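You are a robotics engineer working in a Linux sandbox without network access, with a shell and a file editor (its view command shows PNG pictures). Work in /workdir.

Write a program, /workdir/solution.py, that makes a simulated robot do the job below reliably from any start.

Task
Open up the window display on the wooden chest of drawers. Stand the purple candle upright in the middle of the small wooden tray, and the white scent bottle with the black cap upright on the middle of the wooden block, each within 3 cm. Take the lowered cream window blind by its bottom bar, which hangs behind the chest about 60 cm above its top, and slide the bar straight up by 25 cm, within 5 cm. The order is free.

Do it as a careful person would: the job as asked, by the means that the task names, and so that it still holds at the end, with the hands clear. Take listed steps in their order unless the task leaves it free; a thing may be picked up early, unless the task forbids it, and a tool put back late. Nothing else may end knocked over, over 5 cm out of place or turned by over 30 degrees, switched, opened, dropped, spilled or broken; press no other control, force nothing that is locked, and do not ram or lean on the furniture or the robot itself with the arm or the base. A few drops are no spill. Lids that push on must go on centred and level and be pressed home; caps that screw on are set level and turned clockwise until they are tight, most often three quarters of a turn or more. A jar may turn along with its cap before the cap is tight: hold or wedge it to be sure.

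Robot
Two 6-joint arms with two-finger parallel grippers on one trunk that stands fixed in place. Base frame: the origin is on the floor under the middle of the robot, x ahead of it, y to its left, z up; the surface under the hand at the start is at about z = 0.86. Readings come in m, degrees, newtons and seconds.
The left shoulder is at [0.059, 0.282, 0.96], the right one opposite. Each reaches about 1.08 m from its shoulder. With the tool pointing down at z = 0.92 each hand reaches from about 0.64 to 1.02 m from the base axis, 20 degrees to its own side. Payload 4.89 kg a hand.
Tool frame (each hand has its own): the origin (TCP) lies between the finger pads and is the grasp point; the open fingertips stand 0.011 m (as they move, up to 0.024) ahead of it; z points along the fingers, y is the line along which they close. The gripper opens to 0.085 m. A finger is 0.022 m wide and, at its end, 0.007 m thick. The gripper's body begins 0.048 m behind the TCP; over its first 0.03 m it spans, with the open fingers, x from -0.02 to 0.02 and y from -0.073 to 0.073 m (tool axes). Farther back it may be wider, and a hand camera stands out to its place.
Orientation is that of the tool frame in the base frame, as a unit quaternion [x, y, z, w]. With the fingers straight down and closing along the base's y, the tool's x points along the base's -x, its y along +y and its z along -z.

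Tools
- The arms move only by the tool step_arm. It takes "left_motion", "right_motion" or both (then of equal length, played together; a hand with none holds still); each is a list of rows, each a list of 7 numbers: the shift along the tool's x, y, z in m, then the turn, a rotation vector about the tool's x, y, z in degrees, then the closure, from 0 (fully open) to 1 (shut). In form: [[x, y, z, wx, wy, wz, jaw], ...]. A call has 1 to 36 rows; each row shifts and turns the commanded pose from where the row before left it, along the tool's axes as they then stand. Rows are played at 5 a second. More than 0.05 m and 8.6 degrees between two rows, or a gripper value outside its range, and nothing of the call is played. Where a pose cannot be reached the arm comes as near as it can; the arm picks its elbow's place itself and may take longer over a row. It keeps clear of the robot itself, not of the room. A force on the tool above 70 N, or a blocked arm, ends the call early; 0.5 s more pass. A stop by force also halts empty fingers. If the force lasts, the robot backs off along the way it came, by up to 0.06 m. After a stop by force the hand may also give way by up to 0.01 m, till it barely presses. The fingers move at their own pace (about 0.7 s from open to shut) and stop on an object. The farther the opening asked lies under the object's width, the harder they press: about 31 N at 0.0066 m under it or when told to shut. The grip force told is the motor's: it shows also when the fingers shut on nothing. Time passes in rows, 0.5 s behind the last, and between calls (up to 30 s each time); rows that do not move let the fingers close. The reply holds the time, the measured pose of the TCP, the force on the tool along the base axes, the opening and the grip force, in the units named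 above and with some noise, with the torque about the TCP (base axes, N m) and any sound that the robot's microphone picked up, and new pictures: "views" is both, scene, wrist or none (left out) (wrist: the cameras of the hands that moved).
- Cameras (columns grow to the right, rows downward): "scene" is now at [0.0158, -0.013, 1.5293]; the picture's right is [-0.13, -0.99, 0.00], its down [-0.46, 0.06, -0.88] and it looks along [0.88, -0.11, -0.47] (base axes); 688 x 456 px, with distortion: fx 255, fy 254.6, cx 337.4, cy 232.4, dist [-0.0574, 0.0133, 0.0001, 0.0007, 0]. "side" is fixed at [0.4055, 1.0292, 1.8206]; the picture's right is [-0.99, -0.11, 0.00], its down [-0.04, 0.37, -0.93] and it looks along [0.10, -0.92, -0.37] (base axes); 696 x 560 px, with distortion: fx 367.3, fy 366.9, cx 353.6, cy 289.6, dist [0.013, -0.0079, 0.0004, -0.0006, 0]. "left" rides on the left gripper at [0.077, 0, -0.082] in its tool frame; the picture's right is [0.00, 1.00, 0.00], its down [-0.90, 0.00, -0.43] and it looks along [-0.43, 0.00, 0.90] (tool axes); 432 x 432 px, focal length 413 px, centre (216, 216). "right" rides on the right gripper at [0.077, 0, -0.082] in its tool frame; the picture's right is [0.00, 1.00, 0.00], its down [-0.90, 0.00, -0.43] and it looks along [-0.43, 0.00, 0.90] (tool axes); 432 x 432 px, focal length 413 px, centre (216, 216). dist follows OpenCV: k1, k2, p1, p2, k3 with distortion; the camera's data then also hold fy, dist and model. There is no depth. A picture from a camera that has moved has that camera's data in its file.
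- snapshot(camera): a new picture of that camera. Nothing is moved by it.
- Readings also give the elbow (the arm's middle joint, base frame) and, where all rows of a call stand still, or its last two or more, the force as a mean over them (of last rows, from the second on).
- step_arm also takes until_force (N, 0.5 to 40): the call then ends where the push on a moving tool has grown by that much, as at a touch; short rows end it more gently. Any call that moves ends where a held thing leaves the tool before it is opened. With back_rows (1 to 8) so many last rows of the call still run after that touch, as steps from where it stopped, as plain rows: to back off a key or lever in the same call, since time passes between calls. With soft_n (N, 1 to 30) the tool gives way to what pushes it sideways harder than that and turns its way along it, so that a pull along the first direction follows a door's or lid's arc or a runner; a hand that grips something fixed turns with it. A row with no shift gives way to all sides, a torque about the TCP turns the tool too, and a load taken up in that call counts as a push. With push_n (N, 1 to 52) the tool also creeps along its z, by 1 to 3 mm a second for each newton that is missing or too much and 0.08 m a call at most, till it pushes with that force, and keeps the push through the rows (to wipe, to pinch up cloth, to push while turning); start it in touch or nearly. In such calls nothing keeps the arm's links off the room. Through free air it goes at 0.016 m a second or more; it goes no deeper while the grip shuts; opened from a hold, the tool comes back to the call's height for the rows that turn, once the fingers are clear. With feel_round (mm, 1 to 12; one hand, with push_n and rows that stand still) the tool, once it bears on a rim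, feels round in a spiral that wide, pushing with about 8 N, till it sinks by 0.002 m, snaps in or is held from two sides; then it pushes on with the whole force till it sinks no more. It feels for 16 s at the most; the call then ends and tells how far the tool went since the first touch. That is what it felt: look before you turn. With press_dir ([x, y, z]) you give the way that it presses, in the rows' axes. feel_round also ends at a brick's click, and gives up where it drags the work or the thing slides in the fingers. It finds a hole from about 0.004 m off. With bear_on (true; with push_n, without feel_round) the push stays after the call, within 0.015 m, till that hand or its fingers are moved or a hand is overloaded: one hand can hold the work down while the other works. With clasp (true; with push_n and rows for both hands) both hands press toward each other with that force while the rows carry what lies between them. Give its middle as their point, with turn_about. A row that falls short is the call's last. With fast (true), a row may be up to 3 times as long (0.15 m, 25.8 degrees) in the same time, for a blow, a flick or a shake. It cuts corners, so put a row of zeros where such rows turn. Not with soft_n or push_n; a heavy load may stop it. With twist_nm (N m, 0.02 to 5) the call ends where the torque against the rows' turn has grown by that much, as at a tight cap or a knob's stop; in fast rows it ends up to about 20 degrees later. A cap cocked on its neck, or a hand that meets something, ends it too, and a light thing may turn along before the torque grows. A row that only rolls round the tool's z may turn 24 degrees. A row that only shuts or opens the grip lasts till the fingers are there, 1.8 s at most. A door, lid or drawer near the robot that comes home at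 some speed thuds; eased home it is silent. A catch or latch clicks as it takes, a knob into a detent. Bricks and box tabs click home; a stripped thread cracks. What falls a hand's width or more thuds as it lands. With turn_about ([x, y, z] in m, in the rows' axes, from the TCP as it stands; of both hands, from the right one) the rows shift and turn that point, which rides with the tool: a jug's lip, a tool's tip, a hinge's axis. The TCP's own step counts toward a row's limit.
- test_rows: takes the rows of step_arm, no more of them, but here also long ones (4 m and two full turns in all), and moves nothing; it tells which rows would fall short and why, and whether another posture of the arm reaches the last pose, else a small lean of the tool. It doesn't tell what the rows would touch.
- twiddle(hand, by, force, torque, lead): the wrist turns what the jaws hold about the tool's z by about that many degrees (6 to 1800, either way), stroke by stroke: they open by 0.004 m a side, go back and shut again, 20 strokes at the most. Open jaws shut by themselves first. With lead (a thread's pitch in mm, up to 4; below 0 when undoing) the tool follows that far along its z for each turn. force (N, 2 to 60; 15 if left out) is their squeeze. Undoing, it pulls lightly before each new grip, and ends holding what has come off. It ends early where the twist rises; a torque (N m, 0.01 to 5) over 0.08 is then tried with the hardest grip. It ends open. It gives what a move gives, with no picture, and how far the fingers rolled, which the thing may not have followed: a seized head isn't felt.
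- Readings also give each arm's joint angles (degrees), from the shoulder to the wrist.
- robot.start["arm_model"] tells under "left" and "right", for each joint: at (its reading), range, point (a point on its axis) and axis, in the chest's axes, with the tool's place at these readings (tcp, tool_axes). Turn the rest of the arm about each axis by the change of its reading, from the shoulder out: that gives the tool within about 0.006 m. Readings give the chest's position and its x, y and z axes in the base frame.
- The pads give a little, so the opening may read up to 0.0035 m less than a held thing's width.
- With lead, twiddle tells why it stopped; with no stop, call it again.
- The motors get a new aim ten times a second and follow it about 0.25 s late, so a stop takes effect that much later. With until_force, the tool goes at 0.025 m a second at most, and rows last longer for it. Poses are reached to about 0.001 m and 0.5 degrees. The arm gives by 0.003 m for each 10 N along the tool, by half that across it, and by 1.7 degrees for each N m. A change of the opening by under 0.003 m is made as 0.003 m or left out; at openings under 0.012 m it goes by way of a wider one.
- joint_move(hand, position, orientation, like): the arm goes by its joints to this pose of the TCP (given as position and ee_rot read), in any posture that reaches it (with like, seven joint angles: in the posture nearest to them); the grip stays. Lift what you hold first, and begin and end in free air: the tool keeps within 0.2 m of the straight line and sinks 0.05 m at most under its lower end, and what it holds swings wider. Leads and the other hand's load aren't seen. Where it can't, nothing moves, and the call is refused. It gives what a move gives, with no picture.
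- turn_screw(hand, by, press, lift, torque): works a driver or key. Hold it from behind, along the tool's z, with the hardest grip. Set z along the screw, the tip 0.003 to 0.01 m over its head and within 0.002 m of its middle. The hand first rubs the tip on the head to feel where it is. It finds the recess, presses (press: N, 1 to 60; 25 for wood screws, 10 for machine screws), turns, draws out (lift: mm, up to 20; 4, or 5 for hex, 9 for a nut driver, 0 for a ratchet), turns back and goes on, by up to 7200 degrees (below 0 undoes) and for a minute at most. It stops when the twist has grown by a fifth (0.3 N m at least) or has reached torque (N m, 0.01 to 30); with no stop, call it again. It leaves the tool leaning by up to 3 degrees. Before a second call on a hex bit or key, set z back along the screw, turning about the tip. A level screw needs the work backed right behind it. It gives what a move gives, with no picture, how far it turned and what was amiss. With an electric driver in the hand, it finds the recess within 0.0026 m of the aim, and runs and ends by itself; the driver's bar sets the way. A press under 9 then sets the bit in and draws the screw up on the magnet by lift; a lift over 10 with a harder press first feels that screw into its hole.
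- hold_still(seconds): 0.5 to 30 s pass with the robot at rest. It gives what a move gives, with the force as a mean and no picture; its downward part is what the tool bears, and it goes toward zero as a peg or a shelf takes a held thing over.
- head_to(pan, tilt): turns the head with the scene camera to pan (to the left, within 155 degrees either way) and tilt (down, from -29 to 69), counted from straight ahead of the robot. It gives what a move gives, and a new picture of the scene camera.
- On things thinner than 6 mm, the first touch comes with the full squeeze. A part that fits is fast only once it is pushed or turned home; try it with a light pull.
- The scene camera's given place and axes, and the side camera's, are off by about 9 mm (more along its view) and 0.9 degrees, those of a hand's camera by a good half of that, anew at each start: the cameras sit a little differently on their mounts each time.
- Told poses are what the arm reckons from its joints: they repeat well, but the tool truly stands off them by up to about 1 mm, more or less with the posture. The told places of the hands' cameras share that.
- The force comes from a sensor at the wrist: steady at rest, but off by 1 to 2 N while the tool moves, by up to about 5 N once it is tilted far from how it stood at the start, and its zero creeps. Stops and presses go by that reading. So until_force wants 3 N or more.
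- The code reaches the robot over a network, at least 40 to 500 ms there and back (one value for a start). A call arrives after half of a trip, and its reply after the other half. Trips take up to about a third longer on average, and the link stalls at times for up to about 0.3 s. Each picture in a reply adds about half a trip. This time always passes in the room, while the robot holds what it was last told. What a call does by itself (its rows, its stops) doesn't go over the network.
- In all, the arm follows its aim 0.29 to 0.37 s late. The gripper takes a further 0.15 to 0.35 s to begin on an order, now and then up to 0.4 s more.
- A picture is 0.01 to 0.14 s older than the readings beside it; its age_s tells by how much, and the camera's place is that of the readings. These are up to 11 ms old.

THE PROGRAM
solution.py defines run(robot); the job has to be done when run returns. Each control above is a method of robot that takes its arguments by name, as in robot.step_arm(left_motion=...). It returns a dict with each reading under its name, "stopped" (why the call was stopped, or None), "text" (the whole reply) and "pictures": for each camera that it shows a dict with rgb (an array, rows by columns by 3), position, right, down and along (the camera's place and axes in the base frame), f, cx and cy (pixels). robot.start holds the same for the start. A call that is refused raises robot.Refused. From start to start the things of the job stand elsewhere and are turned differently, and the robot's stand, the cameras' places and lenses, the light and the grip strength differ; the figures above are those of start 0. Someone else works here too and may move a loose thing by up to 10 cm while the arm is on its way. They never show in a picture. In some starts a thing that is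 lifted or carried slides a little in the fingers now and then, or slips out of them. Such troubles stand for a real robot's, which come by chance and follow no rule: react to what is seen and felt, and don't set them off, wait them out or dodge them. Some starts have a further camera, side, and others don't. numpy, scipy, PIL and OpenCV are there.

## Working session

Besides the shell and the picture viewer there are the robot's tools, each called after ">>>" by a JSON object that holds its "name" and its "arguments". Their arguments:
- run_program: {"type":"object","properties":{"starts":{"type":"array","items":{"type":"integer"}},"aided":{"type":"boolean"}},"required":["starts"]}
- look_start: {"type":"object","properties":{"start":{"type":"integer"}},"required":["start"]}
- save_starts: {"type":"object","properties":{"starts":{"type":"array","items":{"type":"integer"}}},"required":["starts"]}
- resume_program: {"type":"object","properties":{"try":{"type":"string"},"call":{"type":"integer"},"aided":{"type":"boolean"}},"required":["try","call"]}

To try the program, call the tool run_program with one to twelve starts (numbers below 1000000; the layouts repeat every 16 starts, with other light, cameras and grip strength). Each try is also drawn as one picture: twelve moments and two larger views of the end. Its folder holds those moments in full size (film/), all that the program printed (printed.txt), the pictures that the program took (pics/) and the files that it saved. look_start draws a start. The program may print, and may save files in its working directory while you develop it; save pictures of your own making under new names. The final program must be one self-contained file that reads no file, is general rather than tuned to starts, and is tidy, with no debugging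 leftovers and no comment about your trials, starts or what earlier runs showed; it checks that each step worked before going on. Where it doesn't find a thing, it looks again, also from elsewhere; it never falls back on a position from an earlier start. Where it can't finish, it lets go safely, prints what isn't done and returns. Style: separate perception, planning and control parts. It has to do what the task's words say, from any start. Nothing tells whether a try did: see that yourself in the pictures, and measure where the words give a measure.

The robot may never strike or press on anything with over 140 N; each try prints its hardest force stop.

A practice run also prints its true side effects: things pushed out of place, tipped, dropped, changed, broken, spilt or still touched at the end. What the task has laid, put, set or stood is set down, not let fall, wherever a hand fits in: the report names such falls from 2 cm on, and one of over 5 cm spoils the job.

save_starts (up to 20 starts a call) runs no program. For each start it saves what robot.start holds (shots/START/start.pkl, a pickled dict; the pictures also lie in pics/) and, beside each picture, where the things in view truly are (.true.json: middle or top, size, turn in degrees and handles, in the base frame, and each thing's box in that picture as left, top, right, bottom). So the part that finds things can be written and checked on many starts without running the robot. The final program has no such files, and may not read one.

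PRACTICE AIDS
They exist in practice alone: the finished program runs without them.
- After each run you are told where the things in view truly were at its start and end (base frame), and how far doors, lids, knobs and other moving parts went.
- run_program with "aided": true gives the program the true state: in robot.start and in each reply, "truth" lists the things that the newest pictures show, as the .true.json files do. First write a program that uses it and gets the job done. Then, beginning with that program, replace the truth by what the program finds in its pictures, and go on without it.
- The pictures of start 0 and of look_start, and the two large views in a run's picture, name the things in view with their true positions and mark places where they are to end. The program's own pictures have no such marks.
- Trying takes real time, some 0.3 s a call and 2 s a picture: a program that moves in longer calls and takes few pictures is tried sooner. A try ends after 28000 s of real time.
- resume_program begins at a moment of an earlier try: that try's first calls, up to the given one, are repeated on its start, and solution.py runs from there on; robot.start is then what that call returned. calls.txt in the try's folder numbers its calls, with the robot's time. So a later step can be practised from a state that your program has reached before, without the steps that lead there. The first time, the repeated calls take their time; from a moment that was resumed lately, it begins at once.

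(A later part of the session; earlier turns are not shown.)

```bash
cd /workdir; cat dev/src/30_planning.py dev/src/40_control.py
```

```text
# ---------------------------------------------------------------------------
# Planning
# ---------------------------------------------------------------------------

# Grips from above: the TCP's height over the thing's foot, the width there, and the
# degrees between the turns that fit. A later one serves where the first has no room.
TOP_GRIPS = {CANDLE: [(0.058, 0.076, 10)], BOTTLE: [(0.087, 0.055, 90), (0.119, 0.027, 15)]}
# Grips across a lying thing: the TCP's height along it, its way back from the axis, and
# the degrees between the hand and the thing's axis.
SLANTED_GRIPS = {CANDLE: (0.06, 0.0, (25, 35, 45, 55, 65, 90)), BOTTLE: (0.056, 0.008, (45, 55, 65, 75, 90))}
STANDOFF = 0.09         # the last, straight part of the way to a grip
CARRY_HEIGHT = 0.022    # of a carried thing over what it passes
MARGINS = (0.024, 0.018, 0.012, 0.008, 0.004)
TRAVEL_Z = TOP_Z + BLOCK.height + BOTTLE.height + 0.04      # clear of everything on the chest


class ArmBody:
    """Points on the surface of the left hand and wrist, for any pose of the tool."""

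    def __init__(self, start):
        model = start["arm_model"]["left"]
        points, axes = np.array(model["point"]), np.array(model["axis"])
        self.base = points[0, :2] + start["chest position"][:2]
        self.hand_length = (points[5] - model["tcp"]) @ axes[6]
        self.wrist_length = (points[6] - points[5]) @ axes[5]
        self.wrist_offset = (points[0] - points[5]) @ axes[1]
        cube = np.delete(box_corners(*[(-1, 0, 1)] * 3), 13, axis=0)
        self.ball = 0.06 * unit(cube)
        camera = CAMERA_IN_TOOL + 0.022 * cube
        palm = box_corners((-0.02, 0.02), np.linspace(-0.073, 0.073, 7), (-0.048,))
        barrel = [circle(0.045, 10)[0] - z * UP for z in (0.078, 0.12, 0.16)]
        self.hand = np.vstack([camera, palm, *barrel])

    def points(self, tool, opening):
        wrist = tool.apply(-self.hand_length * UP)
        reach = wrist[:2] - self.base
        pan = np.arctan2(reach[1], reach[0]) + np.arcsin(min(self.wrist_offset / np.hypot(*reach), 1.0))
        across = np.array([-np.sin(pan), np.cos(pan), 0.0])
        bend = wrist - self.wrist_length * unit(np.cross(tool.rot[:, 2], across))
        joints = np.array([wrist, bend, bend + 0.5 * self.wrist_offset * across,
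                           bend + self.wrist_offset * across])
        return np.vstack([tool.apply(np.vstack([self.hand, *finger_solids(opening)])),
                          (joints[:, None] + self.ball).reshape(-1, 3)])


@dataclass
class Grip:
    tool: Pose          # in the thing's own frame
    width: float
    penalty: float

    @property
    def opening(self):
        return min(self.width + 0.024, MAX_OPENING)


@dataclass
class Plan:
    grip: Grip
    pick: Pose          # the tool where it takes the thing
    place: Pose         # the tool where it lets go
    cost: float


def backed_off(tool, by):
    return tool.shifted(-by * tool.rot[:, 2])


def wrist_turn(rot):
    """The tool's turn away from pointing down, as a rotation vector in degrees."""
    return Rotation.from_matrix(TOOL_DOWN.T @ rot).as_rotvec(degrees=True)


def degrees_between(rot_a, rot_b):
    return np.linalg.norm(wrist_turn(rot_a) - wrist_turn(rot_b))


def blend(rot_a, rot_b, shares):
    """Orientations between two others, by a way that never winds the wrist up."""
    a, b = wrist_turn(rot_a), wrist_turn(rot_b)
    return TOOL_DOWN @ Rotation.from_rotvec(a + np.multiply.outer(shares, b - a), degrees=True).as_matrix()


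def rise_needed(points, terrain, beside, above, above_top):
    """By how much the points must rise to keep these margins; negative if they have room."""
    z = terrain.z_at(points, beside)
    return (z + np.where(z > TOP_Z + 0.005, above, above_top) - points[..., 2]).max(-1)


def cost_at(tool, grip, terrain, body):
    """How cramped and awkward the straight way to a grip is; infinite where the hand doesn't fit."""
    awkward = np.linalg.norm(wrist_turn(tool.rot))
    if awkward > 165 or tool.tilt < 100:
        return np.inf
    points = np.vstack([body.points(backed_off(tool, by), grip.opening)
                        for by in np.linspace(0.0, STANDOFF, 4)])
    for margin in MARGINS:
        if rise_needed(points, terrain, margin, margin, 0.003) <= 0:
            return 1e-5 / margin ** 1.5 + 3e-5 * awkward + 2e-6 * (180 - tool.tilt) ** 2
    return np.inf


def upper_side(shape, pose):
    """The turn about a lying thing's axis that takes its x axis to the side that faces up."""
    degrees = np.degrees(np.arctan2(pose.rot[2, 1], pose.rot[2, 0]))
    return turn("z", shape.symmetry * round(degrees / shape.symmetry) if shape.symmetry else degrees)


def grips_for(shape, pose):
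    grips = []
    if pose.tilt < 50:
        for rank, (height, width, step) in enumerate(TOP_GRIPS[shape]):
            grips += [Grip(Pose(height * UP, rot @ TOOL_DOWN), width, 0.012 * rank)
                      for rot in turn("z", np.arange(0, 360, step))]
    if pose.tilt > 25:
        height, back, slants = SLANTED_GRIPS[shape]
        for slant in slants:
            for rot in upper_side(shape, pose) @ turn("y", slant) @ turn("z", (0, 180)):
                grips.append(Grip(backed_off(Pose(height * UP, rot @ TOOL_DOWN), back), shape.width, 0.0))
    return grips


def standing_on(seat):
    return [Pose(seat, rot) for rot in turn("z", np.arange(0, 360, 10))]


def lying_on(spot, shape, pose):
    """The ways to lay a lying thing on a spot, with the same side up."""
    rots = turn("z", np.arange(0, 360, 30)) @ turn("y", -90.0) @ upper_side(shape, pose).T
    return [Pose(spot + UP * shape.width / 2 - rot[:, 2] * shape.height / 2, rot) for rot in rots]


def plan_moves(shape, pose, goals, terrain, body):
    """Ways to take the thing and set it down in one of the goal poses, the best first."""
    picks = [(grip.penalty + cost_at(pose @ grip.tool, grip, terrain, body), grip)
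             for grip in grips_for(shape, pose)]
    plans = []
    for pick_cost, grip in sorted(picks, key=lambda pick: pick[0])[:8]:
        pick = pose @ grip.tool
        for place in [goal @ grip.tool for goal in goals if pick_cost < np.inf]:
            cost = cost_at(place, grip, terrain, body) + 1.5e-5 * degrees_between(pick.rot, place.rot)
            plans.append(Plan(grip, pick, place, pick_cost + cost))
    return sorted((plan for plan in plans if plan.cost < np.inf), key=lambda plan: plan.cost)


def plan_laying(shape, pose, seat, terrain, body):
    """Ways to lay a hemmed-in lying thing where it can then be taken and stood on the seat."""
    goals = [goal for goal in lying_on(terrain.free_spot(shape.middle(pose)), shape, pose)
             if goal.rot[0, 2] < 0.1 and plan_moves(shape, goal, standing_on(seat), terrain, body)]
    return plan_moves(shape, pose, goals, terrain, body)


def cheapest_path(costs, first, last):
    """The cells of a grid that lead from one to another at the least cost, and that cost."""
    cells = np.argwhere(np.ones(costs.shape))
    links = cKDTree(cells).query_pairs(1.5, output_type="ndarray")
    weights = np.linalg.norm(cells[links[:, 0]] - cells[links[:, 1]], axis=1) * costs.ravel()[links].mean(1)
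    first, last = (np.ravel_multi_index(cell, costs.shape) for cell in (first, last))
    totals, toward_last = dijkstra(coo_matrix((weights, links.T), shape=(costs.size, costs.size)),
                                   directed=False, indices=last, return_predecessors=True)
    path = [first]
    while path[-1] != last:
        path.append(toward_last[path[-1]])
    return cells[path], totals[first]


def plan_carry(shape, grip, start, end, terrain, body, cell=0.0125):
    """Tool poses from over `start` to over `end`, and the way's cost.

    The thing goes round what stands between if it can, and no higher than it must.
    """
    outline = [rectangle(shape.width * size, shape.width * size, 3, 0.45)[0] for size in (0.2, 0.45)]
    held = grip.tool.inverse().apply(np.vstack(shape.solids + outline))

    def heights(tool, shifts=np.zeros((1, 1, 3))):
        """How high the tool must be, and the thing's foot then is, at shifts from a pose at z = 0."""
        thing, arm = tool.apply(held), body.points(tool, grip.width)
        z = np.maximum(rise_needed(thing + shifts, terrain, 0.018, CARRY_HEIGHT, CARRY_HEIGHT),
                       rise_needed(arm + shifts, terrain, 0.012, 0.012, 0.003))
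        return z, z + thing[:, 2].min() - TOP_Z

    xs = np.arange(terrain.x_range[0] + 0.06, terrain.x_range[1], cell)
    ys = np.arange(*terrain.y_range, cell)
    shares = np.linspace(0.0, 1.0, int(degrees_between(start.rot, end.rot) / 12) + 2)
    middle = (start.pos + end.pos) * [0.5, 0.5, 0.0]
    shifts = (box_corners(xs, ys, (0.0,)) - middle)[:, None]
    feet = np.array([heights(Pose(middle, rot), shifts)[1] for rot in blend(start.rot, end.rot, shares)])
    ends = [(k, np.argmin(abs(xs - tool.pos[0])), np.argmin(abs(ys - tool.pos[1])))
            for k, tool in ((0, start), (len(shares) - 1, end))]
    cells, cost = cheapest_path(cell * (1 + (feet.reshape(-1, len(xs), len(ys)) / 0.04) ** 2), *ends)

    path = np.c_[shares[cells[:, 0]], xs[cells[:, 1]], ys[cells[:, 2]]]
    path = np.vstack([[0.0, *start.pos[:2]], path, [1.0, *end.pos[:2]]])
    for _ in range(3):
        path[1:-1] = (path[:-2] + 2 * path[1:-1] + path[2:]) / 4
    tools = [Pose(np.array([x, y, 0.0]), blend(start.rot, end.rot, share)) for share, x, y in path]
    zs = np.minimum([heights(tool)[0][0] for tool in tools], TRAVEL_Z + shape.height)
    zs[0], zs[-1] = max(zs[0], start.pos[2]), max(zs[-1], end.pos[2] + CARRY_HEIGHT)
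    steps = np.arange(len(zs))
    zs = (zs - 0.03 * np.maximum(abs(steps[:, None] - steps) - 0.7, 0.0)).max(1)
    return [tool.shifted(z * UP) for tool, z in zip(tools, zs)], cost


def at_travel_height(tool, body):
    """The same pose, raised until hand and wrist pass over everything on the chest."""
    return tool.shifted(UP * max(TRAVEL_Z - body.points(tool, MAX_OPENING)[:, 2].min(), 0.0))


def looking_at(point, yaw):
    """The tool pose, pointing down and turned by yaw, whose camera sees the point at a slant."""
    rot = turn("z", yaw) @ TOOL_DOWN
    return Pose(point + rot @ ([0.19, 0.0, -0.32] - CAMERA_IN_TOOL), rot)


# ---------------------------------------------------------------------------
# Control
# ---------------------------------------------------------------------------

FREE_STEP, CARRY_STEP, FINE_STEP = 0.04, 0.02, 0.004    # per row


class Hand:
    """Moves the left hand along straight lines and keeps its latest readings."""

    def __init__(self, robot):
        self.robot = robot
        self.reply = robot.start
        self.closure = 0.0

    @property
    def tool(self):
        return Pose(np.array(self.reply["left_position"]),
                    Rotation.from_quat(self.reply["left_ee_rot"]).as_matrix())

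    @property
    def opening(self):
        return self.reply["left_width"]

    @property
    def loaded(self):
        """Whether the fingers press on something between them."""
        return self.opening > 0.003 and self.reply["left_finger_force"] > 5.0

    def holds(self, width):
        return self.loaded and abs(self.opening - width) < 0.005

    def rows(self, poses, step, degrees=8.0):
        rows, here = [], self.tool
        for there in poses:
            way = there.pos - here.pos
            n = int(max(np.linalg.norm(way) / step, degrees_between(here.rot, there.rot) / degrees)) + 1
            for rot in blend(here.rot, there.rot, np.arange(1, n + 1) / n):
                spin = Rotation.from_matrix(here.rot.T @ rot).as_rotvec(degrees=True)
                rows.append([*map(float, way @ here.rot / n), *map(float, spin), self.closure])
                here = Pose(here.pos + way / n, rot)
        return rows

    def play(self, rows, **options):
        for i in range(0, len(rows), 36):
            self.reply = self.robot.step_arm(left_motion=rows[i:i + 36], **options)
            if self.reply["stopped"]:
                return False
        return True

    def move(self, *poses, step=FREE_STEP, **options):
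        """Goes through the poses; tells whether it came to the last without a stop."""
        return (self.play(self.rows(poses, step), **options)
                and np.linalg.norm(self.tool.pos - poses[-1].pos) < 0.015)

    def touch_down(self, depth):
        """Sinks slowly until the held thing is borne; tells whether that came within the depth."""
        rows = self.rows([self.tool.shifted(-depth * UP)], FINE_STEP)
        return not self.play(rows, until_force=4.0)

    def reaches(self, *poses):
        reply = self.robot.test_rows(left_motion=self.rows(poses, step=1.0, degrees=45.0))
        return "fall short" not in reply["text"]

    def stay(self, **options):
        return self.play([[0.0] * 6 + [self.closure]], **options)

    def open(self, opening=MAX_OPENING):
        closure = float(max(1.0 - opening / MAX_OPENING, 0.0))
        if closure != self.closure:
            self.closure = closure
            self.stay()

    def grip(self, width):
        """Closes far enough under the width for the full force; tells whether that width is held."""
        self.open(max(width - 0.012, 0.0))
        return self.holds(width)


class Eye:
    """Takes pictures with the hand's camera and turns them into views."""

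    def __init__(self, hand):
        self.hand = hand
        self.correction = None
        self.wood = None

    def look(self):
        self.hand.stay(views="wrist")
        tool = self.hand.tool
        view = View(dict(self.hand.reply["pictures"]["left"], position=tool.apply(CAMERA_IN_TOOL)),
                    self.correction)
        view.wood = self.wood
        return view.without([tool.apply(solid) for solid in finger_solids(self.hand.opening)])

    def calibrate(self):
        """To be called with the open hand in front of the blind."""
        if self.correction is None:
            self.correction = camera_correction(self.look(), self.hand.tool)

    def learn_wood(self, views):
        """To be called with views of the whole top."""
        if self.wood is None:
            self.wood = np.mean([view.wood_colour() for view in views], axis=0)
        for view in views:
            view.wood = self.wood
```

```bash
cd /workdir; cat dev/src/50_job.py; cat dev/off.py dev/tr.sh dev/log.py dev/drop_part.py dev/ed.py dev/build.py
```

```text
# ---------------------------------------------------------------------------
# The job
# ---------------------------------------------------------------------------

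TOOL_AT_BLIND = turn("y", -75.0) @ TOOL_DOWN                        # the camera looks nearly level
TOOL_ON_HANDLE = turn("x", 90.0) @ turn("y", -90.0) @ TOOL_DOWN     # the fingers close upright
HANDLE_OPENING = 0.045
CENTRED = 0.018         # a thing seen this near its stand's middle is left there
ATTEMPTS = 8


class Setback(Exception):
    """A step didn't work."""


class Blind:
    """Finds the blind's handle and slides the bar up by it."""

    def __init__(self, hand, eye):
        self.hand, self.eye = hand, eye
        self.watch_x = hand.tool.pos[0] - 0.04
        self.handle = None      # as last seen
        self.raised = False

    def look_for_handle(self, y, z):
        """Looks at the bar from two heights, and from other places if need be."""
        for dy, dz in ((0.0, 0.0), (-0.15, -0.06), (0.15, 0.06), (-0.3, 0.0), (0.0, -0.15)):
            views = []
            for height in (0.05, -0.1):
                self.hand.move(Pose(np.array([self.watch_x, y + dy, z + dz + height]), TOOL_AT_BLIND))
                self.eye.calibrate()
                views.append(self.eye.look())
            handle = find_bar(views)
            if handle is not None:
                self.handle = handle
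                return
        raise Setback("the blind's bar isn't to be seen")

    def slide_to(self, goal_z):
        hand = self.hand
        grip = backed_off(Pose(self.handle, TOOL_ON_HANDLE), 0.006)
        hand.move(backed_off(grip, 0.1))
        hand.open(HANDLE_OPENING)
        hand.move(backed_off(grip, 0.04))
        if hand.move(grip, until_force=8.0):
            if hand.grip(HANDLE_THICKNESS):
                hand.move(hand.tool.shifted(UP * (goal_z - self.handle[2])), step=0.012)
            hand.open(HANDLE_OPENING)
        hand.move(backed_off(hand.tool, 0.1))
        hand.open()

    def lift(self):
        self.look_for_handle(self.hand.tool.pos[1], TOP_Z + BAR_ABOVE_TOP)
        goal_z = self.handle[2] + BLIND_RISE
        for _ in range(ATTEMPTS):
            self.slide_to(goal_z)
            self.look_for_handle(self.handle[1], self.hand.tool.pos[2])
            if abs(self.handle[2] - goal_z) < 0.025:
                self.raised = True
                return
        raise Setback("the blind's bar doesn't come to its height")


class Display:
    """What is known of the things on the chest, and the looks that tell it."""

    def __init__(self, hand, eye, body, handle):
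        self.hand, self.eye, self.body = hand, eye, body
        window_x = None if handle is None else handle[0] + WINDOW_BEHIND_HANDLE
        self.x_range = AREA[0] if window_x is None else (window_x - CHEST_DEPTH, window_x)
        self.cushions = None
        self.poses = {}         # the things as last seen

    def terrain(self, *without):
        others = {shape: pose for shape, pose in self.poses.items() if shape not in without}
        return Terrain(others, self.x_range, self.cushions or AREA[1])

    def seat(self, shape):
        stand = STAND_OF[shape]
        return self.poses[stand].pos + SEAT_HEIGHT[stand] * UP

    def miss(self, shape):
        """How far the thing stands off its stand's middle; infinite unless it is upright on it."""
        if shape not in self.poses or STAND_OF[shape] not in self.poses:
            return np.inf
        offset = self.poses[shape].pos - self.seat(shape)
        return np.hypot(*offset[:2]) if self.poses[shape].tilt < UPRIGHT and abs(offset[2]) < 0.015 else np.inf

    def travel(self, tool):
        """Takes the empty hand to a pose, over everything on the chest."""
        self.hand.move(at_travel_height(self.hand.tool, self.body), at_travel_height(tool, self.body))

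    def view_from(self, tool):
        self.travel(tool.shifted(np.array([max(self.x_range[0] - 0.03 - tool.pos[0], 0.0), 0.0, 0.0])))
        return self.eye.look()

    def hiding(self, views, *shapes):
        solids = solids_of({shape: self.poses[shape] for shape in shapes if shape in self.poses})
        return [view.without(solids) for view in views]

    def note(self, shape, pose):
        self.poses.pop(shape, None)
        if pose is not None:
            self.poses[shape] = pose

    def find_things(self, views):
        area = self.x_range, AREA[1]
        self.poses = {}
        self.note(BLOCK, find_stand(BLOCK, views, area))
        for shape in (CANDLE, BOTTLE):
            self.note(shape, find_loose(shape, self.hiding(views, CANDLE), area, self.terrain(CANDLE)))
        self.note(BLOCK, find_stand(BLOCK, self.hiding(views, CANDLE, BOTTLE), area))
        self.note(TRAY, find_stand(TRAY, self.hiding(views, CANDLE, BOTTLE, BLOCK), area))

    def survey(self):
        """Finds the things from high up; adds views from elsewhere while one is missing."""
        x, z = self.x_range[0] + 0.02, TOP_Z + 0.49
        views = []
        for places in (((x, 0.32), (x, 0.08)), ((x + 0.15, 0.08), (x + 0.15, 0.32)),
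                       ((x, 0.52), (x - 0.05, 0.2), (x, -0.1))):
            views += [self.view_from(Pose(np.array([*place, z]), TOOL_DOWN)) for place in places]
            self.eye.learn_wood(views)
            self.find_things(views)
            if len(self.poses) == 4:
                break
        if self.poses and self.cushions is None:
            middle = np.mean([pose.pos[1] for pose in self.poses.values()])
            self.cushions = find_cushions(self.hiding(views, *self.poses),
                                          (self.x_range[0] + 0.05, self.x_range[1] - 0.1), middle)
        for shape in STAND_OF:
            if shape in self.poses and self.poses[shape].tilt > UPRIGHT:
                self.study(shape)

    def study(self, shape):
        """Looks from three sides at how a fallen thing lies."""
        middle = shape.middle(self.poses[shape])
        views = [self.view_from(looking_at(middle, yaw)) for yaw in (-65.0, 0.0, 65.0)]
        pose = find_loose(shape, views, around(middle, 0.05), self.terrain(CANDLE, BOTTLE))
        if pose is not None:
            self.poses[shape] = pose

    def follow(self, shape, view):
        """Finds the thing anew in a close view; returns how far it had moved."""
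        last = self.poses[shape]
        pose = find_again(shape, self.hiding([view], *set(STAND_OF) - {shape}), last)
        if pose is None:
            raise Setback(f"the {shape.name} isn't where it was")
        self.poses[shape] = pose
        return np.linalg.norm(shape.middle(pose) - shape.middle(last))


class Arranger:
    """Stands the candle and the bottle on their stands."""

    def __init__(self, display):
        self.display = display
        self.hand, self.eye, self.body = display.hand, display.eye, display.body

    def plans(self, shape, terrain):
        goals = standing_on(self.display.seat(shape))
        return plan_moves(shape, self.display.poses[shape], goals, terrain, self.body)

    def reachable(self, plans):
        for plan in plans[:6] + plans[6::5]:
            standoff = backed_off(plan.pick, STANDOFF)
            if self.hand.reaches(at_travel_height(standoff, self.body), standoff, plan.pick,
                                 plan.pick.shifted(0.1 * UP), plan.place.shifted(0.03 * UP), plan.place):
                return plan
        return None

    def choose_plan(self, shape):
        pose, terrain = self.display.poses[shape], self.display.terrain(shape)
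        plan = self.reachable(self.plans(shape, terrain))
        if plan is None and pose.tilt > 25:
            plan = self.reachable(plan_laying(shape, pose, self.display.seat(shape), terrain, self.body))
        if plan is None:
            raise Setback(f"the hand has no room at the {shape.name}")
        return plan

    def hindrance(self, shape):
        """By how much the other loose thing makes it harder to move this one now."""
        costs = []
        for terrain in (self.display.terrain(shape), self.display.terrain(*STAND_OF)):
            plans = self.plans(shape, terrain)
            if not plans:
                return np.inf
            plan = plans[0]
            costs.append(50 * plan.cost + plan_carry(shape, plan.grip, plan.pick, plan.place, terrain, self.body)[1])
        return costs[0] - costs[1] + 0.05 * (shape is BOTTLE)

    def approach(self, shape):
        """Brings the open hand right before the thing, following it if it is moved."""
        display, hand = self.display, self.hand
        moved = np.inf
        for _ in range(ATTEMPTS):
            plan = self.choose_plan(shape)
            standoff = backed_off(plan.pick, STANDOFF)
            if moved > 0.015 or degrees_between(standoff.rot, hand.tool.rot) > 20:
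                display.travel(standoff)
                hand.open(plan.grip.opening)
                if display.poses[shape].tilt < UPRIGHT and display.follow(shape, self.eye.look()) > 0.015:
                    continue
            if not hand.move(standoff, step=CARRY_STEP):
                raise Setback(f"the hand was stopped on its way to the {shape.name}")
            moved = display.follow(shape, self.eye.look())
            if moved < 0.004:
                return plan
        raise Setback(f"the {shape.name} doesn't stay put")

    def take(self, shape):
        """Grips the thing; returns the plan by which it is held."""
        hand = self.hand
        plan = self.approach(shape)
        pose = self.display.poses[shape]
        picks = [pose @ grip.tool for grip in grips_for(shape, pose) if grip.width == plan.grip.width]
        pick = min(picks, key=lambda pick: degrees_between(pick.rot, plan.pick.rot))
        hand.open(plan.grip.opening)
        hand.move(backed_off(pick, STANDOFF - 0.01), step=CARRY_STEP)
        if not hand.move(pick, until_force=6.0):
            raise Setback(f"the fingers met something beside the {shape.name}")
        if not hand.grip(plan.grip.width):
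            raise Setback(f"the fingers didn't close on the {shape.name}")
        return plan

    def check_hold(self, shape, grip):
        if not self.hand.holds(grip.width):
            raise Setback(f"the {shape.name} slipped out")

    def carry(self, shape, grip, place):
        """Carries the held thing to just over the place."""
        way, _ = plan_carry(shape, grip, self.hand.tool, place, self.display.terrain(shape), self.body)
        arrived = self.hand.move(*way, place.shifted(CARRY_HEIGHT * UP), step=CARRY_STEP)
        self.check_hold(shape, grip)
        if not arrived:
            raise Setback(f"the hand was stopped while it carried the {shape.name}")

    def stand_shift(self, shape, grip):
        """Looks past the held thing for how far its stand has been moved."""
        stand, poses = STAND_OF[shape], self.display.poses
        view = self.eye.look()
        self.check_hold(shape, grip)
        view = view.without(solids_of({shape: self.hand.tool @ grip.tool.inverse()}))
        pose = find_again(stand, [view], poses[stand])
        if pose is None or np.linalg.norm(pose.pos - poses[stand].pos) < 0.022:
            return np.zeros(3)
        shift, poses[stand] = pose.pos - poses[stand].pos, pose
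        return shift

    def lower(self, shape, grip, place):
        """Lowers the held thing; tells whether it is borne at about the height that was planned."""
        hand = self.hand
        borne = hand.touch_down(hand.tool.pos[2] - place.pos[2] + 0.012)
        self.check_hold(shape, grip)
        if borne and hand.tool.pos[2] > place.pos[2] + 0.004:
            # Higher than planned: the thing slid in the fingers, or the stop was a jolt.
            borne = hand.touch_down(hand.tool.pos[2] - place.pos[2] + 0.012)
            self.check_hold(shape, grip)
        return borne

    def let_go(self):
        self.hand.open(self.hand.opening + 0.024)
        self.hand.move(at_travel_height(self.hand.tool, self.body), step=CARRY_STEP)
        self.hand.open()

    def move(self, shape):
        """Takes the thing and sets it down: on its stand if that can be done in one go."""
        display, stand = self.display, STAND_OF[shape]
        display.follow(stand, display.view_from(looking_at(display.seat(shape), 0.0)))
        plan = self.take(shape)
        taken, place = self.hand.tool, plan.place
        for _ in range(3):
            self.carry(shape, plan.grip, place)
            upright = (place @ plan.grip.tool.inverse()).tilt < UPRIGHT
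            shift = self.stand_shift(shape, plan.grip) if upright else np.zeros(3)
            if shift.any():
                place = place.shifted(shift)
            elif self.lower(shape, plan.grip, place):
                self.let_go()
                return
            else:
                break
        self.carry(shape, plan.grip, taken)
        raise Setback(f"the {stand.name} wasn't under the {shape.name}")

    def withdraw(self):
        """Sets down whatever the hand still holds, and takes the hand clear."""
        if self.hand.loaded:
            self.hand.touch_down(self.hand.tool.pos[2] - TOP_Z - 0.03)
        self.let_go()

    def arrange(self):
        display = self.display
        tries = dict.fromkeys(STAND_OF, 0)
        unsettled = set()       # things whose last move went wrong
        while True:
            display.survey()
            due = [shape for shape, stand in STAND_OF.items()
                   if shape in display.poses and stand in display.poses and tries[shape] < ATTEMPTS
                   and (shape in unsettled or display.miss(shape) > CENTRED)]
            if not due:
                return
            if len(due) > 1:
                due.sort(key=lambda shape: (tries[shape] // 2, self.hindrance(shape)))
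            shape = due[0]
            tries[shape] += 1
            try:
                self.move(shape)
                unsettled.discard(shape)
            except Setback as setback:
                print(f"Setback: {setback}; looking again.")
                unsettled.add(shape)
                self.withdraw()


def run(robot):
    hand, body = Hand(robot), ArmBody(robot.start)
    eye = Eye(hand)
    blind = Blind(hand, eye)
    try:
        blind.lift()
    except Setback as setback:
        print(f"Setback: {setback}.")
    display = Display(hand, eye, body, blind.handle)
    arranger = Arranger(display)
    try:
        arranger.arrange()
    except robot.Refused as refusal:
        print(f"The robot refused a call: {refusal}")
        arranger.withdraw()
    undone = ["blind"] * (not blind.raised) + [shape.name for shape in STAND_OF if display.miss(shape) > 0.027]
    if undone:
        print("Not done:", ", ".join(undone))
    else:
        print("The blind is up, the candle stands in the tray and the bottle on the block.")
import sys,pickle,glob,importlib,time
sys.path.insert(0,'/workdir/dev')
from sol import *
from mont import mont
from data import NAMES
np.set_printoptions(precision=4,suppress=True,linewidth=200)
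SH={'candle':CANDLE,'bottle':BOTTLE,'block':BLOCK,'tray':TRAY}
class Run:
    def __init__(s,name):
        s.L=pickle.load(open(f'/workdir/runs/{name}/log.pkl','rb')); s.corr=None; s.wood=None
        s.corr=camera_correction(View(s.pic(0)),s.tool(0))
        dn=[i for i,l in enumerate(s.L) if 'left' in l['pics'] and s.tool(i).rot[2,2]<-.95][:2]
        s.wood=np.mean([s.view(i).wood_colour() for i in dn],axis=0)
    def tool(s,i):
        r=s.L[i]['r']; return Pose(np.array(r['left_position']),Rotation.from_quat(r['left_ee_rot']).as_matrix())
    def pic(s,i): return dict(s.L[i]['pics']['left'],position=s.tool(i).apply(CAMERA_IN_TOOL))
    def view(s,i):
        if 'left' not in s.L[i]['pics']:
            v=View(s.L[i]['pics']['scene']); v.wood=v.wood_colour(); return v
        v=View(s.pic(i),s.corr); v.wood=s.wood
        return v.without([s.tool(i).apply(x) for x in finger_solids(s.L[i]['r']['left_width'])])
    def truth(s,i):
        T={}
        for l in s.L[:i+1]:
            for t in l['r'].get('truth',[]):
                if t['name'] in NAMES: T[NAMES[t['name']]]=t
        return T
def tpose(t,sh): return Pose(np.array(t['centre'])-UP*sh.height/2,turn('z',t['yaw']))
def draw(v,items,z=2,img=None):
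    im=cv2.resize((v.rgb[...,::-1] if img is None else np.dstack([(img*255).clip(0,255).astype(np.uint8)]*3)).copy(),None,fx=z,fy=z,interpolation=cv2.INTER_CUBIC)
    im[cv2.resize(v.clear,None,fx=z,fy=z,interpolation=0)==0]//=2
    for sh,p in items:
        for u in v.project(p.apply(sh.edges[:,:3])): cv2.circle(im,tuple(((u+.5)*z).astype(int).tolist()),1,(0,255,0),-1)
        for u in v.project(p.apply(sh.spots[:,:3])): cv2.circle(im,tuple(((u+.5)*z).astype(int).tolist()),1,(0,0,255),-1)
    return im
def fp(p): return None if p is None else f'{p.pos} yaw {np.degrees(np.arctan2(p.rot[1,0],p.rot[0,0])):.0f} tilt {p.tilt:.0f} az {np.degrees(np.arctan2(p.rot[1,2],p.rot[0,2])):.0f}'
#!/bin/bash
# compact trace: tr.sh run from to
grep -vE "scores|find_stand|hindrance|follow |find_bar|correction|cushions" runs/$1/trace.txt | sed -E "s/ step_arm [0-9.]+//; s/\['left'\] //; s/ \([0-9.]+s\)//; s/stopped in row/ST/; s/\(left hand\): //; s/, /,/g; s/  +/ /g" | cut -c1-190 | awk '/DROPPED/{f=1} f' | sed -n "${2:-1},${3:-60}p"


# ---- dev harness
import pickle as _pk, time as _tm, builtins as _bi
_LOG=[]
def _t(*a): _bi.print(*a,file=open('trace.txt','a'))
def print(*a): _t('PRINT',*a); _bi.print(*a)
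np.set_printoptions(precision=4,suppress=True,linewidth=200)
def _f(x):
    if isinstance(x,Pose): return f'P({x.pos} yaw {np.degrees(np.arctan2(x.rot[1,0],x.rot[0,0])):.0f} tilt {x.tilt:.0f} az {np.degrees(np.arctan2(x.rot[1,2],x.rot[0,2])):.0f})'
    if isinstance(x,Shape): return x.name
    if isinstance(x,Plan): return f'Plan(w {x.grip.width} pick {_f(x.pick)} place {_f(x.place)} cost {x.cost:.4f})'
    if isinstance(x,Sighting): return f'{_f(x.pose)} {x.score:.2f}'
    if isinstance(x,(list,tuple)): return '['+', '.join(map(_f,x[:4]))+']'
    if isinstance(x,View): return 'V'
    return str(x)
def _wrap(o,n):
    d=o if isinstance(o,dict) else None
    fn=d[n] if d is not None else getattr(o,n)
    def w(*a,**k):
        t=_tm.process_time(); r=fn(*a,**k)
        _t(' ',n,*[_f(x) for x in a if isinstance(x,Shape)],'->',_f(r),f'({_tm.process_time()-t:.1f}s)'); return r
    if d is not None: d[n]=w
    else: setattr(o,n,w)
for _n in ('find_bar','find_loose','find_stand','find_again','find_cushions','camera_correction','plan_laying'): _wrap(globals(),_n)
for _n in ('choose_plan','hindrance','stand_shift','lower'): _wrap(Arranger,_n)
_wrap(Display,'follow')
_bo=best_of
def best_of(s):
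    s=list(s); r=_bo(s); _t('      scores',[round(float(x.score),2) for x in s]); return r
class _Rec:
    def __init__(s,r): s._r=r; s.start=r.start; s.Refused=r.Refused; s.n=0
    def __getattr__(s,n):
        def c(**k):
            r=getattr(s._r,n)(**k); s.n+=1
            if 'left_position' in r and not r.get('pictures'): _t(s.n,n,r['clock'],r['left_position'],'F',r['left_ft_force'],'w',r['left_width'],r['left_finger_force'],'q',[round(q) for q in r['left_joint angles']],(r['stopped'] or '')[:70])
            if n=='test_rows' and 'every row' not in r['text']: _t(s.n,r['text'][:250])
            if r.get('pictures'):
                _LOG.append(dict(n=s.n,r={k:v for k,v in r.items() if k!='pictures'},pics={c:p for c,p in r['pictures'].items() if c!='right'}))
                _t(s.n,'PIC',len(_LOG)-1,list(r['pictures']),[(t['name'][-6:],t['centre'],t.get('tilt')) for t in r.get('truth',[]) if 'scent' in t['name']])
            return r
        return c
_run=run
def run(robot):
    try: _run(_Rec(robot))
    finally: _pk.dump(_LOG,open('log.pkl','wb'))

# ---- injected drops (practice only)
_MODE='@MODE@'
_carry=Arranger.carry; _done=set()
def _drop(self,shape,grip,place):
    if shape in _done: return _carry(self,shape,grip,place)
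    _done.add(shape); h=self.hand
    rng=np.random.default_rng(int(abs(h.robot.start['pictures']['left']['rgb'][::7,::7].astype(int).sum()))+len(_done))
    way,_=plan_carry(shape,grip,h.tool,place,self.display.terrain(shape),self.body)
    st=STAND_OF[shape]; inv=self.display.poses[st].inverse(); half=np.array([.1,.07]) if st is TRAY else np.array([.065,.06])
    d=np.array([(abs(inv.apply(w.pos)[:2])-half).max() for w in way])
    if _MODE=='edge':
        want=rng.uniform(-.03,.03) if st is TRAY else rng.uniform(-.004,.03)
        k=int(np.argmin(abs(d-want))); rows=h.rows(way[:k+1],CARRY_STEP); n=len(rows); rows=h.rows(way[:k+2],CARRY_STEP)
        h.play(rows[:n]); h.open(grip.width+.02)
    else:
        te=self.display.terrain(shape)
        for _ in range(300):
            k=rng.integers(len(way)); az=rng.uniform(0,360); R=turn('z',az)@turn('y',55)@turn('z',-az)
            base=way[k].pos+np.r_[rng.normal(0,.04,2),0]; t=Pose(base,R@turn('z',az+rng.choice([0,180]))@TOOL_DOWN)
            pts=(t@grip.tool.inverse()).apply(np.vstack(shape.solids)); t=t.shifted(UP*rise_needed(pts,te,.01,.004,.004))
            top=(t@grip.tool.inverse()).apply(UP*.13)
            if (t@grip.tool.inverse()).pos[2]<TOP_Z+.06 and top[0]>te.x_range[0]+.07 and t.pos[0]>te.x_range[0]+.07 and cost_at(t,grip,te,self.body)<1 and h.reaches(t.shifted(.03*UP),t): break
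        _carry(self,shape,grip,t); h.move(t,step=.01); h.open(grip.width+.02)
    _t('DROPPED',shape.name,_f(h.tool)); raise Setback('injected drop')
Arranger.carry=_drop
def sub(f,a,b):
    f='/workdir/dev/src/'+f if not f.startswith('/') else f
    s=open(f).read(); assert s.count(a)==1,(f,s.count(a),a); open(f,'w').write(s.replace(a,b))
H,S,P,L,C,J='00_head.py','10_shapes.py','20_perception.py','30_planning.py','40_control.py','50_job.py'
import glob,sys
src=''.join(open(f).read() for f in sorted(glob.glob('/workdir/dev/src/*.py'))).rstrip()+'\n'
open('/workdir/dev/sol.py','w').write(src)
if len(sys.argv)>1:
    if sys.argv[1]!='final': src+=open('/workdir/dev/'+sys.argv[1]+'.py').read()
    open('/workdir/solution.py','w').write(src)
```

```bash
cd /workdir; python3 dev/build.py; cat dev/data.py | head -30; cat dev/mont.py; for s in 16 18 20; do echo == $s; dev/tr.sh 007_start$s 1 28; done
```

```text
import pickle,glob,numpy as np
from scipy.spatial.transform import Rotation as Rot
NAMES={'scented candle':'candle','day report tray':'tray','sealed scent bottle':'bottle','wooden riser block':'block','right window blind bar':'bar'}
def load(s):
    f=glob.glob(f'/workdir/runs/00[34]_start{s}/log.pkl')[0]
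    L=pickle.load(open(f,'rb'))
    for l in L:
        l['T']={NAMES[k]:v for k,v in l['T'].items() if k in NAMES}
        l['seen']=[NAMES[t['name']] for t in l['truth'] if t['name'] in NAMES]
        l['p']=np.array(l['r']['left_position']); l['R']=Rot.from_quat(l['r']['left_ee_rot']).as_matrix()
    return L
import sys,cv2,numpy as np,glob
def mont(ims,cols=4,w=340,out='/tmp/m.png',labels=None):
    t=[]
    for k,i in enumerate(ims):
        s=min(w/i.shape[1],w/i.shape[0]); j=cv2.resize(i,None,fx=s,fy=s,interpolation=cv2.INTER_AREA if s<1 else cv2.INTER_CUBIC)
        if j.ndim==2: j=np.dstack([j]*3)
        c=np.zeros((w,w,3),np.uint8); c[:j.shape[0],:j.shape[1]]=j[:w,:w]
        if labels: cv2.putText(c,str(labels[k]),(3,14),0,0.45,(0,255,255),1)
        t.append(c)
    while len(t)%cols: t.append(np.zeros((w,w,3),np.uint8))
    cv2.imwrite(out,np.vstack([np.hstack(t[i:i+cols]) for i in range(0,len(t),cols)]))
if __name__=='__main__':
    f=sys.argv[3:]
    mont([cv2.imread(x) for x in f],int(sys.argv[1]),int(sys.argv[2]),labels=[x.split('/')[-1] for x in f])
== 16
DROPPED candle P([0.5654 0.2647 0.9643] yaw 176 tilt 180 az -118)
PRINT Setback: injected drop; looking again.
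35 [0.5659,0.2647,1.1333] F [-0.5,0.3,-0.3] w 0.0848 0.0 q [2,3,0,89,91,90,-1] 
36 [0.3501,0.3189,1.3497] F [-0.8,-0.7,-0.2] w 0.0848 0.1 q [-7,-19,0,73,54,90,-7] 
37 PIC 10 [('candle',[0.637,0.228,0.902],90),('bottle',[0.385,0.129,0.925],0)]
38 [0.3502,0.0802,1.3499] F [-0.7,0.0,0.6] w 0.0848 0.1 q [32,-1,0,59,58,90,32] 
39 PIC 11 [('candle',[0.637,0.228,0.902],90),('bottle',[0.385,0.129,0.925],0)]
 find_loose candle -> P([0.6003 0.2476 0.9034] yaw -158 tilt 91 az -23)
 find_loose bottle -> P([0.3861 0.1309 0.86 ] yaw -32 tilt 0 az 0)
40 [0.5914,0.3337,1.1414] F [-0.2,0.1,-0.1] w 0.0848 0.0 q [-5,4,0,86,90,90,-70] 
41 PIC 12 [('candle',[0.637,0.228,0.902],90),('bottle',[0.385,0.129,0.925],0)]
42 [0.5268,0.2309,1.1411] F [-0.8,-0.3,-0.1] w 0.0848 0.0 q [7,-1,0,91,91,90,7] 
43 PIC 13 [('candle',[0.637,0.228,0.902],90),('bottle',[0.385,0.129,0.925],0)]
44 [0.592,0.1289,1.1419] F [-0.5,0.0,-0.3] w 0.0848 0.1 q [16,14,0,75,88,90,81] 
45 PIC 14 [('candle',[0.637,0.228,0.902],90),('bottle',[0.385,0.129,0.925],0)]
 find_loose candle -> P([0.601 0.2469 0.8993] yaw -14 tilt 85 az -26)
46 [0.5302,0.0385,1.1879] F [0.3,0.5,-0.5] w 0.0848 0.0 q [26,14,0,68,82,90,26] 
47 PIC 15 [('candle',[0.637,0.228,0.902],90),('bottle',[0.385,0.129,0.925],0)]
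 find_again block -> P([0.6419 0.0371 0.86 ] yaw 62 tilt 0 az 0)
 choose_plan bottle -> Plan(w 0.055 pick P([0.3861 0.1309 0.947 ] yaw 148 tilt 180 az 0) place P([0.6419 0.0371 1.037 ] yaw 180 tilt 180 az 0) cost 0.0068)
49 [0.3858,0.1316,1.1325] F [0.3,0.5,0.1] w 0.0848 0.1 q [24,-11,0,101,90,90,-8] 
50 [0.3859,0.1316,1.1327] F [0.3,0.3,-0.6] w 0.0787 0.0 q [24,-10,0,101,90,90,-8] 
51 PIC 16 [('candle',[0.637,0.228,0.902],90),('bottle',[0.385,0.129,0.925],0)]
 find_again bottle -> P([0.3862 0.1291 0.86 ] yaw -32 tilt 0 az 0)
52 [0.3853,0.1303,1.0377] F [-0.3,0.1,-0.1] w 0.0787 0.1 q [24,-9,0,114,105,90,-8] 
53 PIC 17 [('candle',[0.637,0.228,0.902],90),('bottle',[0.385,0.129,0.925],0)]
 find_again bottle -> P([0.3853 0.1288 0.86 ] yaw -32 tilt 0 az 0)
54 [0.3859,0.1295,1.0266] F [-0.5,-0.3,0.1] w 0.0787 0.1 q [24,-8,0,115,107,90,-9] 
== 18
DROPPED candle P([0.6004 0.3216 0.964 ] yaw -180 tilt 180 az 90)
PRINT Setback: injected drop; looking again.
40 [0.6001,0.3219,1.1324] F [0.2,-0.1,-0.9] w 0.0853 0.0 q [-4,6,0,86,91,90,-4] 
41 [0.3983,0.3207,1.3506] F [0.3,-0.5,-0.3] w 0.0853 0.1 q [-6,-14,0,70,56,90,-6] 
42 PIC 12 [('candle',[0.582,0.321,0.914],24),('bottle',[0.474,0.132,0.925],0)]
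43 [0.3984,0.08,1.3491] F [0.2,0.3,0.2] w 0.0853 0.0 q [29,4,0,54,58,90,29] 
44 PIC 13 [('candle',[0.582,0.321,0.914],24),('bottle',[0.474,0.132,0.925],0)]
 find_loose candle -> P([0.5984 0.3249 0.8742] yaw -15 tilt 25 az -170)
 find_loose bottle -> P([0.4731 0.1322 0.86 ] yaw 56 tilt 0 az 0)
45 [0.5328,0.4249,1.1519] F [-0.3,-0.2,-0.1] w 0.0853 0.0 q [-17,-5,0,94,88,90,-82] 
46 PIC 14 [('candle',[0.582,0.321,0.914],24),('bottle',[0.474,0.132,0.925],0)]
47 [0.4687,0.3211,1.1522] F [0.5,0.1,-0.2] w 0.0853 0.1 q [-5,-13,0,100,87,90,-5] 
48 PIC 15 [('candle',[0.582,0.321,0.914],24),('bottle',[0.474,0.132,0.925],0)]
49 [0.5331,0.2191,1.1512] F [-0.1,-0.2,0.1] w 0.0853 0.0 q [8,0,0,88,89,90,73] 
50 PIC 16 [('candle',[0.582,0.321,0.914],24),('bottle',[0.474,0.132,0.925],0)]
 find_loose candle -> P([0.6002 0.3222 0.8737] yaw -145 tilt 24 az -174)
51 [0.5738,0.3284,1.1316] F [-0.4,-0.5,-0.3] w 0.0853 0.0 q [-5,2,0,90,91,90,-5] 
52 PIC 17 [('candle',[0.582,0.321,0.914],24),('bottle',[0.474,0.132,0.925],0)]
 find_again tray -> P([0.6898 0.327 0.86 ] yaw 98 tilt 0 az 0)
 choose_plan candle -> Plan(w 0.076 pick P([0.5765 0.3196 0.9266] yaw -178 tilt 156 az 6) place P([0.6898 0.327 0.922 ] yaw -180 tilt 180 az 0) cost 0.0076)
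54 [0.5395,0.3155,1.1382] F [0.0,0.0,-0.5] w 0.0853 0.1 q [-3,-14,0,112,122,92,0] 
55 [0.5402,0.3153,1.0087] F [-0.1,-0.1,0.1] w 0.0853 0.1 q [-3,-8,0,127,144,91,-1] 
56 PIC 18 [('candle',[0.582,0.321,0.914],24),('bottle',[0.474,0.132,0.925],0)]
 find_again candle -> P([0.6018 0.3228 0.8737] yaw -144 tilt 24 az -173)
57 [0.5461,0.3154,0.9993] F [0.0,-0.6,-0.1] w 0.0853 0.0 q [-2,-6,0,127,146,92,1] 
58 [0.5776,0.3196,0.9268] F [0.1,-0.3,-0.7] w 0.0853 0.0 q [-3,6,0,129,159,92,0] 
59 [0.5776,0.3196,0.9268] F [0.2,-0.4,0.0] w 0.0743 30.3 q [-3,6,0,129,159,92,0] 
60 [0.6901,0.3276,0.9441] F [-0.1,-0.3,-3.8] w 0.0741 28.9 q [-4,23,0,92,115,90,-4] 
== 20
DROPPED candle P([0.4913 0.3028 0.9652] yaw -175 tilt 180 az 119)
PRINT Setback: injected drop; looking again.
35 [0.491,0.3038,1.1323] F [-0.1,0.2,-0.4] w 0.0851 0.1 q [-2,-9,0,100,91,90,2] 
36 [0.3503,0.3222,1.3494] F [-0.3,0.2,-0.2] w 0.0851 0.0 q [-7,-20,0,74,54,90,-7] 
37 PIC 10 [('candle',[0.423,0.307,0.898],90),('bottle',[0.461,0.158,0.925],0)]
38 [0.3501,0.0798,1.351] F [0.0,0.4,0.1] w 0.0851 0.1 q [32,-1,0,59,58,90,32] 
39 PIC 11 [('candle',[0.423,0.307,0.898],90),('bottle',[0.461,0.158,0.925],0)]
 find_loose candle -> P([0.3703 0.3128 0.8985] yaw -102 tilt 91 az -3)
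 find_loose bottle -> P([0.4532 0.1604 0.86 ] yaw 30 tilt 0 az 0)
40 [0.364,0.4129,1.1372] F [0.0,0.0,0.7] w 0.0851 0.1 q [-25,-31,0,113,82,90,-90] 
41 PIC 12 [('candle',[0.423,0.307,0.898],90),('bottle',[0.461,0.158,0.925],0)]
42 [0.3009,0.3103,1.1374] F [-0.1,0.0,0.7] w 0.0851 0.1 q [-6,-37,0,115,78,90,-6] 
43 PIC 13 [('candle',[0.423,0.307,0.898],90),('bottle',[0.461,0.158,0.925],0)]
44 [0.3654,0.2079,1.1366] F [0.1,-0.1,0.3] w 0.0851 0.1 q [14,-20,0,107,87,90,79] 
45 PIC 14 [('candle',[0.423,0.307,0.898],90),('bottle',[0.461,0.158,0.925],0)]
 find_loose candle -> P([0.3802 0.3111 0.8873] yaw 86 tilt 90 az -3)
46 [0.499,0.311,1.1326] F [0.0,-0.3,0.1] w 0.0851 0.1 q [-3,-8,0,99,91,90,-3] 
47 PIC 15 [('candle',[0.423,0.307,0.898],90),('bottle',[0.461,0.158,0.925],0)]
 find_again tray -> P([0.6192 0.308 0.86 ] yaw 177 tilt 0 az 0)
 choose_plan candle -> Plan(w 0.076 pick P([0.4401 0.3077 0.8874] yaw 177 tilt 135 az 177) place P([0.6192 0.308 0.924 ] yaw -124 tilt 135 az 56) cost 0.0234)
49 [0.5035,0.304,1.1381] F [1.5,-0.5,0.3] w 0.0851 0.1 q [-1,20,0,66,42,93,-3] 
50 [0.5021,0.3045,0.9511] F [1.4,-0.8,-0.1] w 0.0851 0.1 q [-1,25,0,88,68,93,-3] 
51 PIC 16 [('candle',[0.423,0.307,0.898],90),('bottle',[0.461,0.158,0.925],0)]
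 find_again candle -> None
PRINT Setback: the candle isn't where it was; looking again.
52 [0.5034,0.3043,1.1378] F [1.4,-0.6,-0.2] w 0.0851 0.0 q [-1,21,0,66,42,93,-3] 
53 [0.3519,0.3203,1.3506] F [0.5,0.1,0.1] w 0.0851 0.1 q [-7,-19,0,73,54,90,-7] 
54 PIC 17 [('candle',[0.423,0.307,0.898],90),('bottle',[0.461,0.158,0.925],0)]
```

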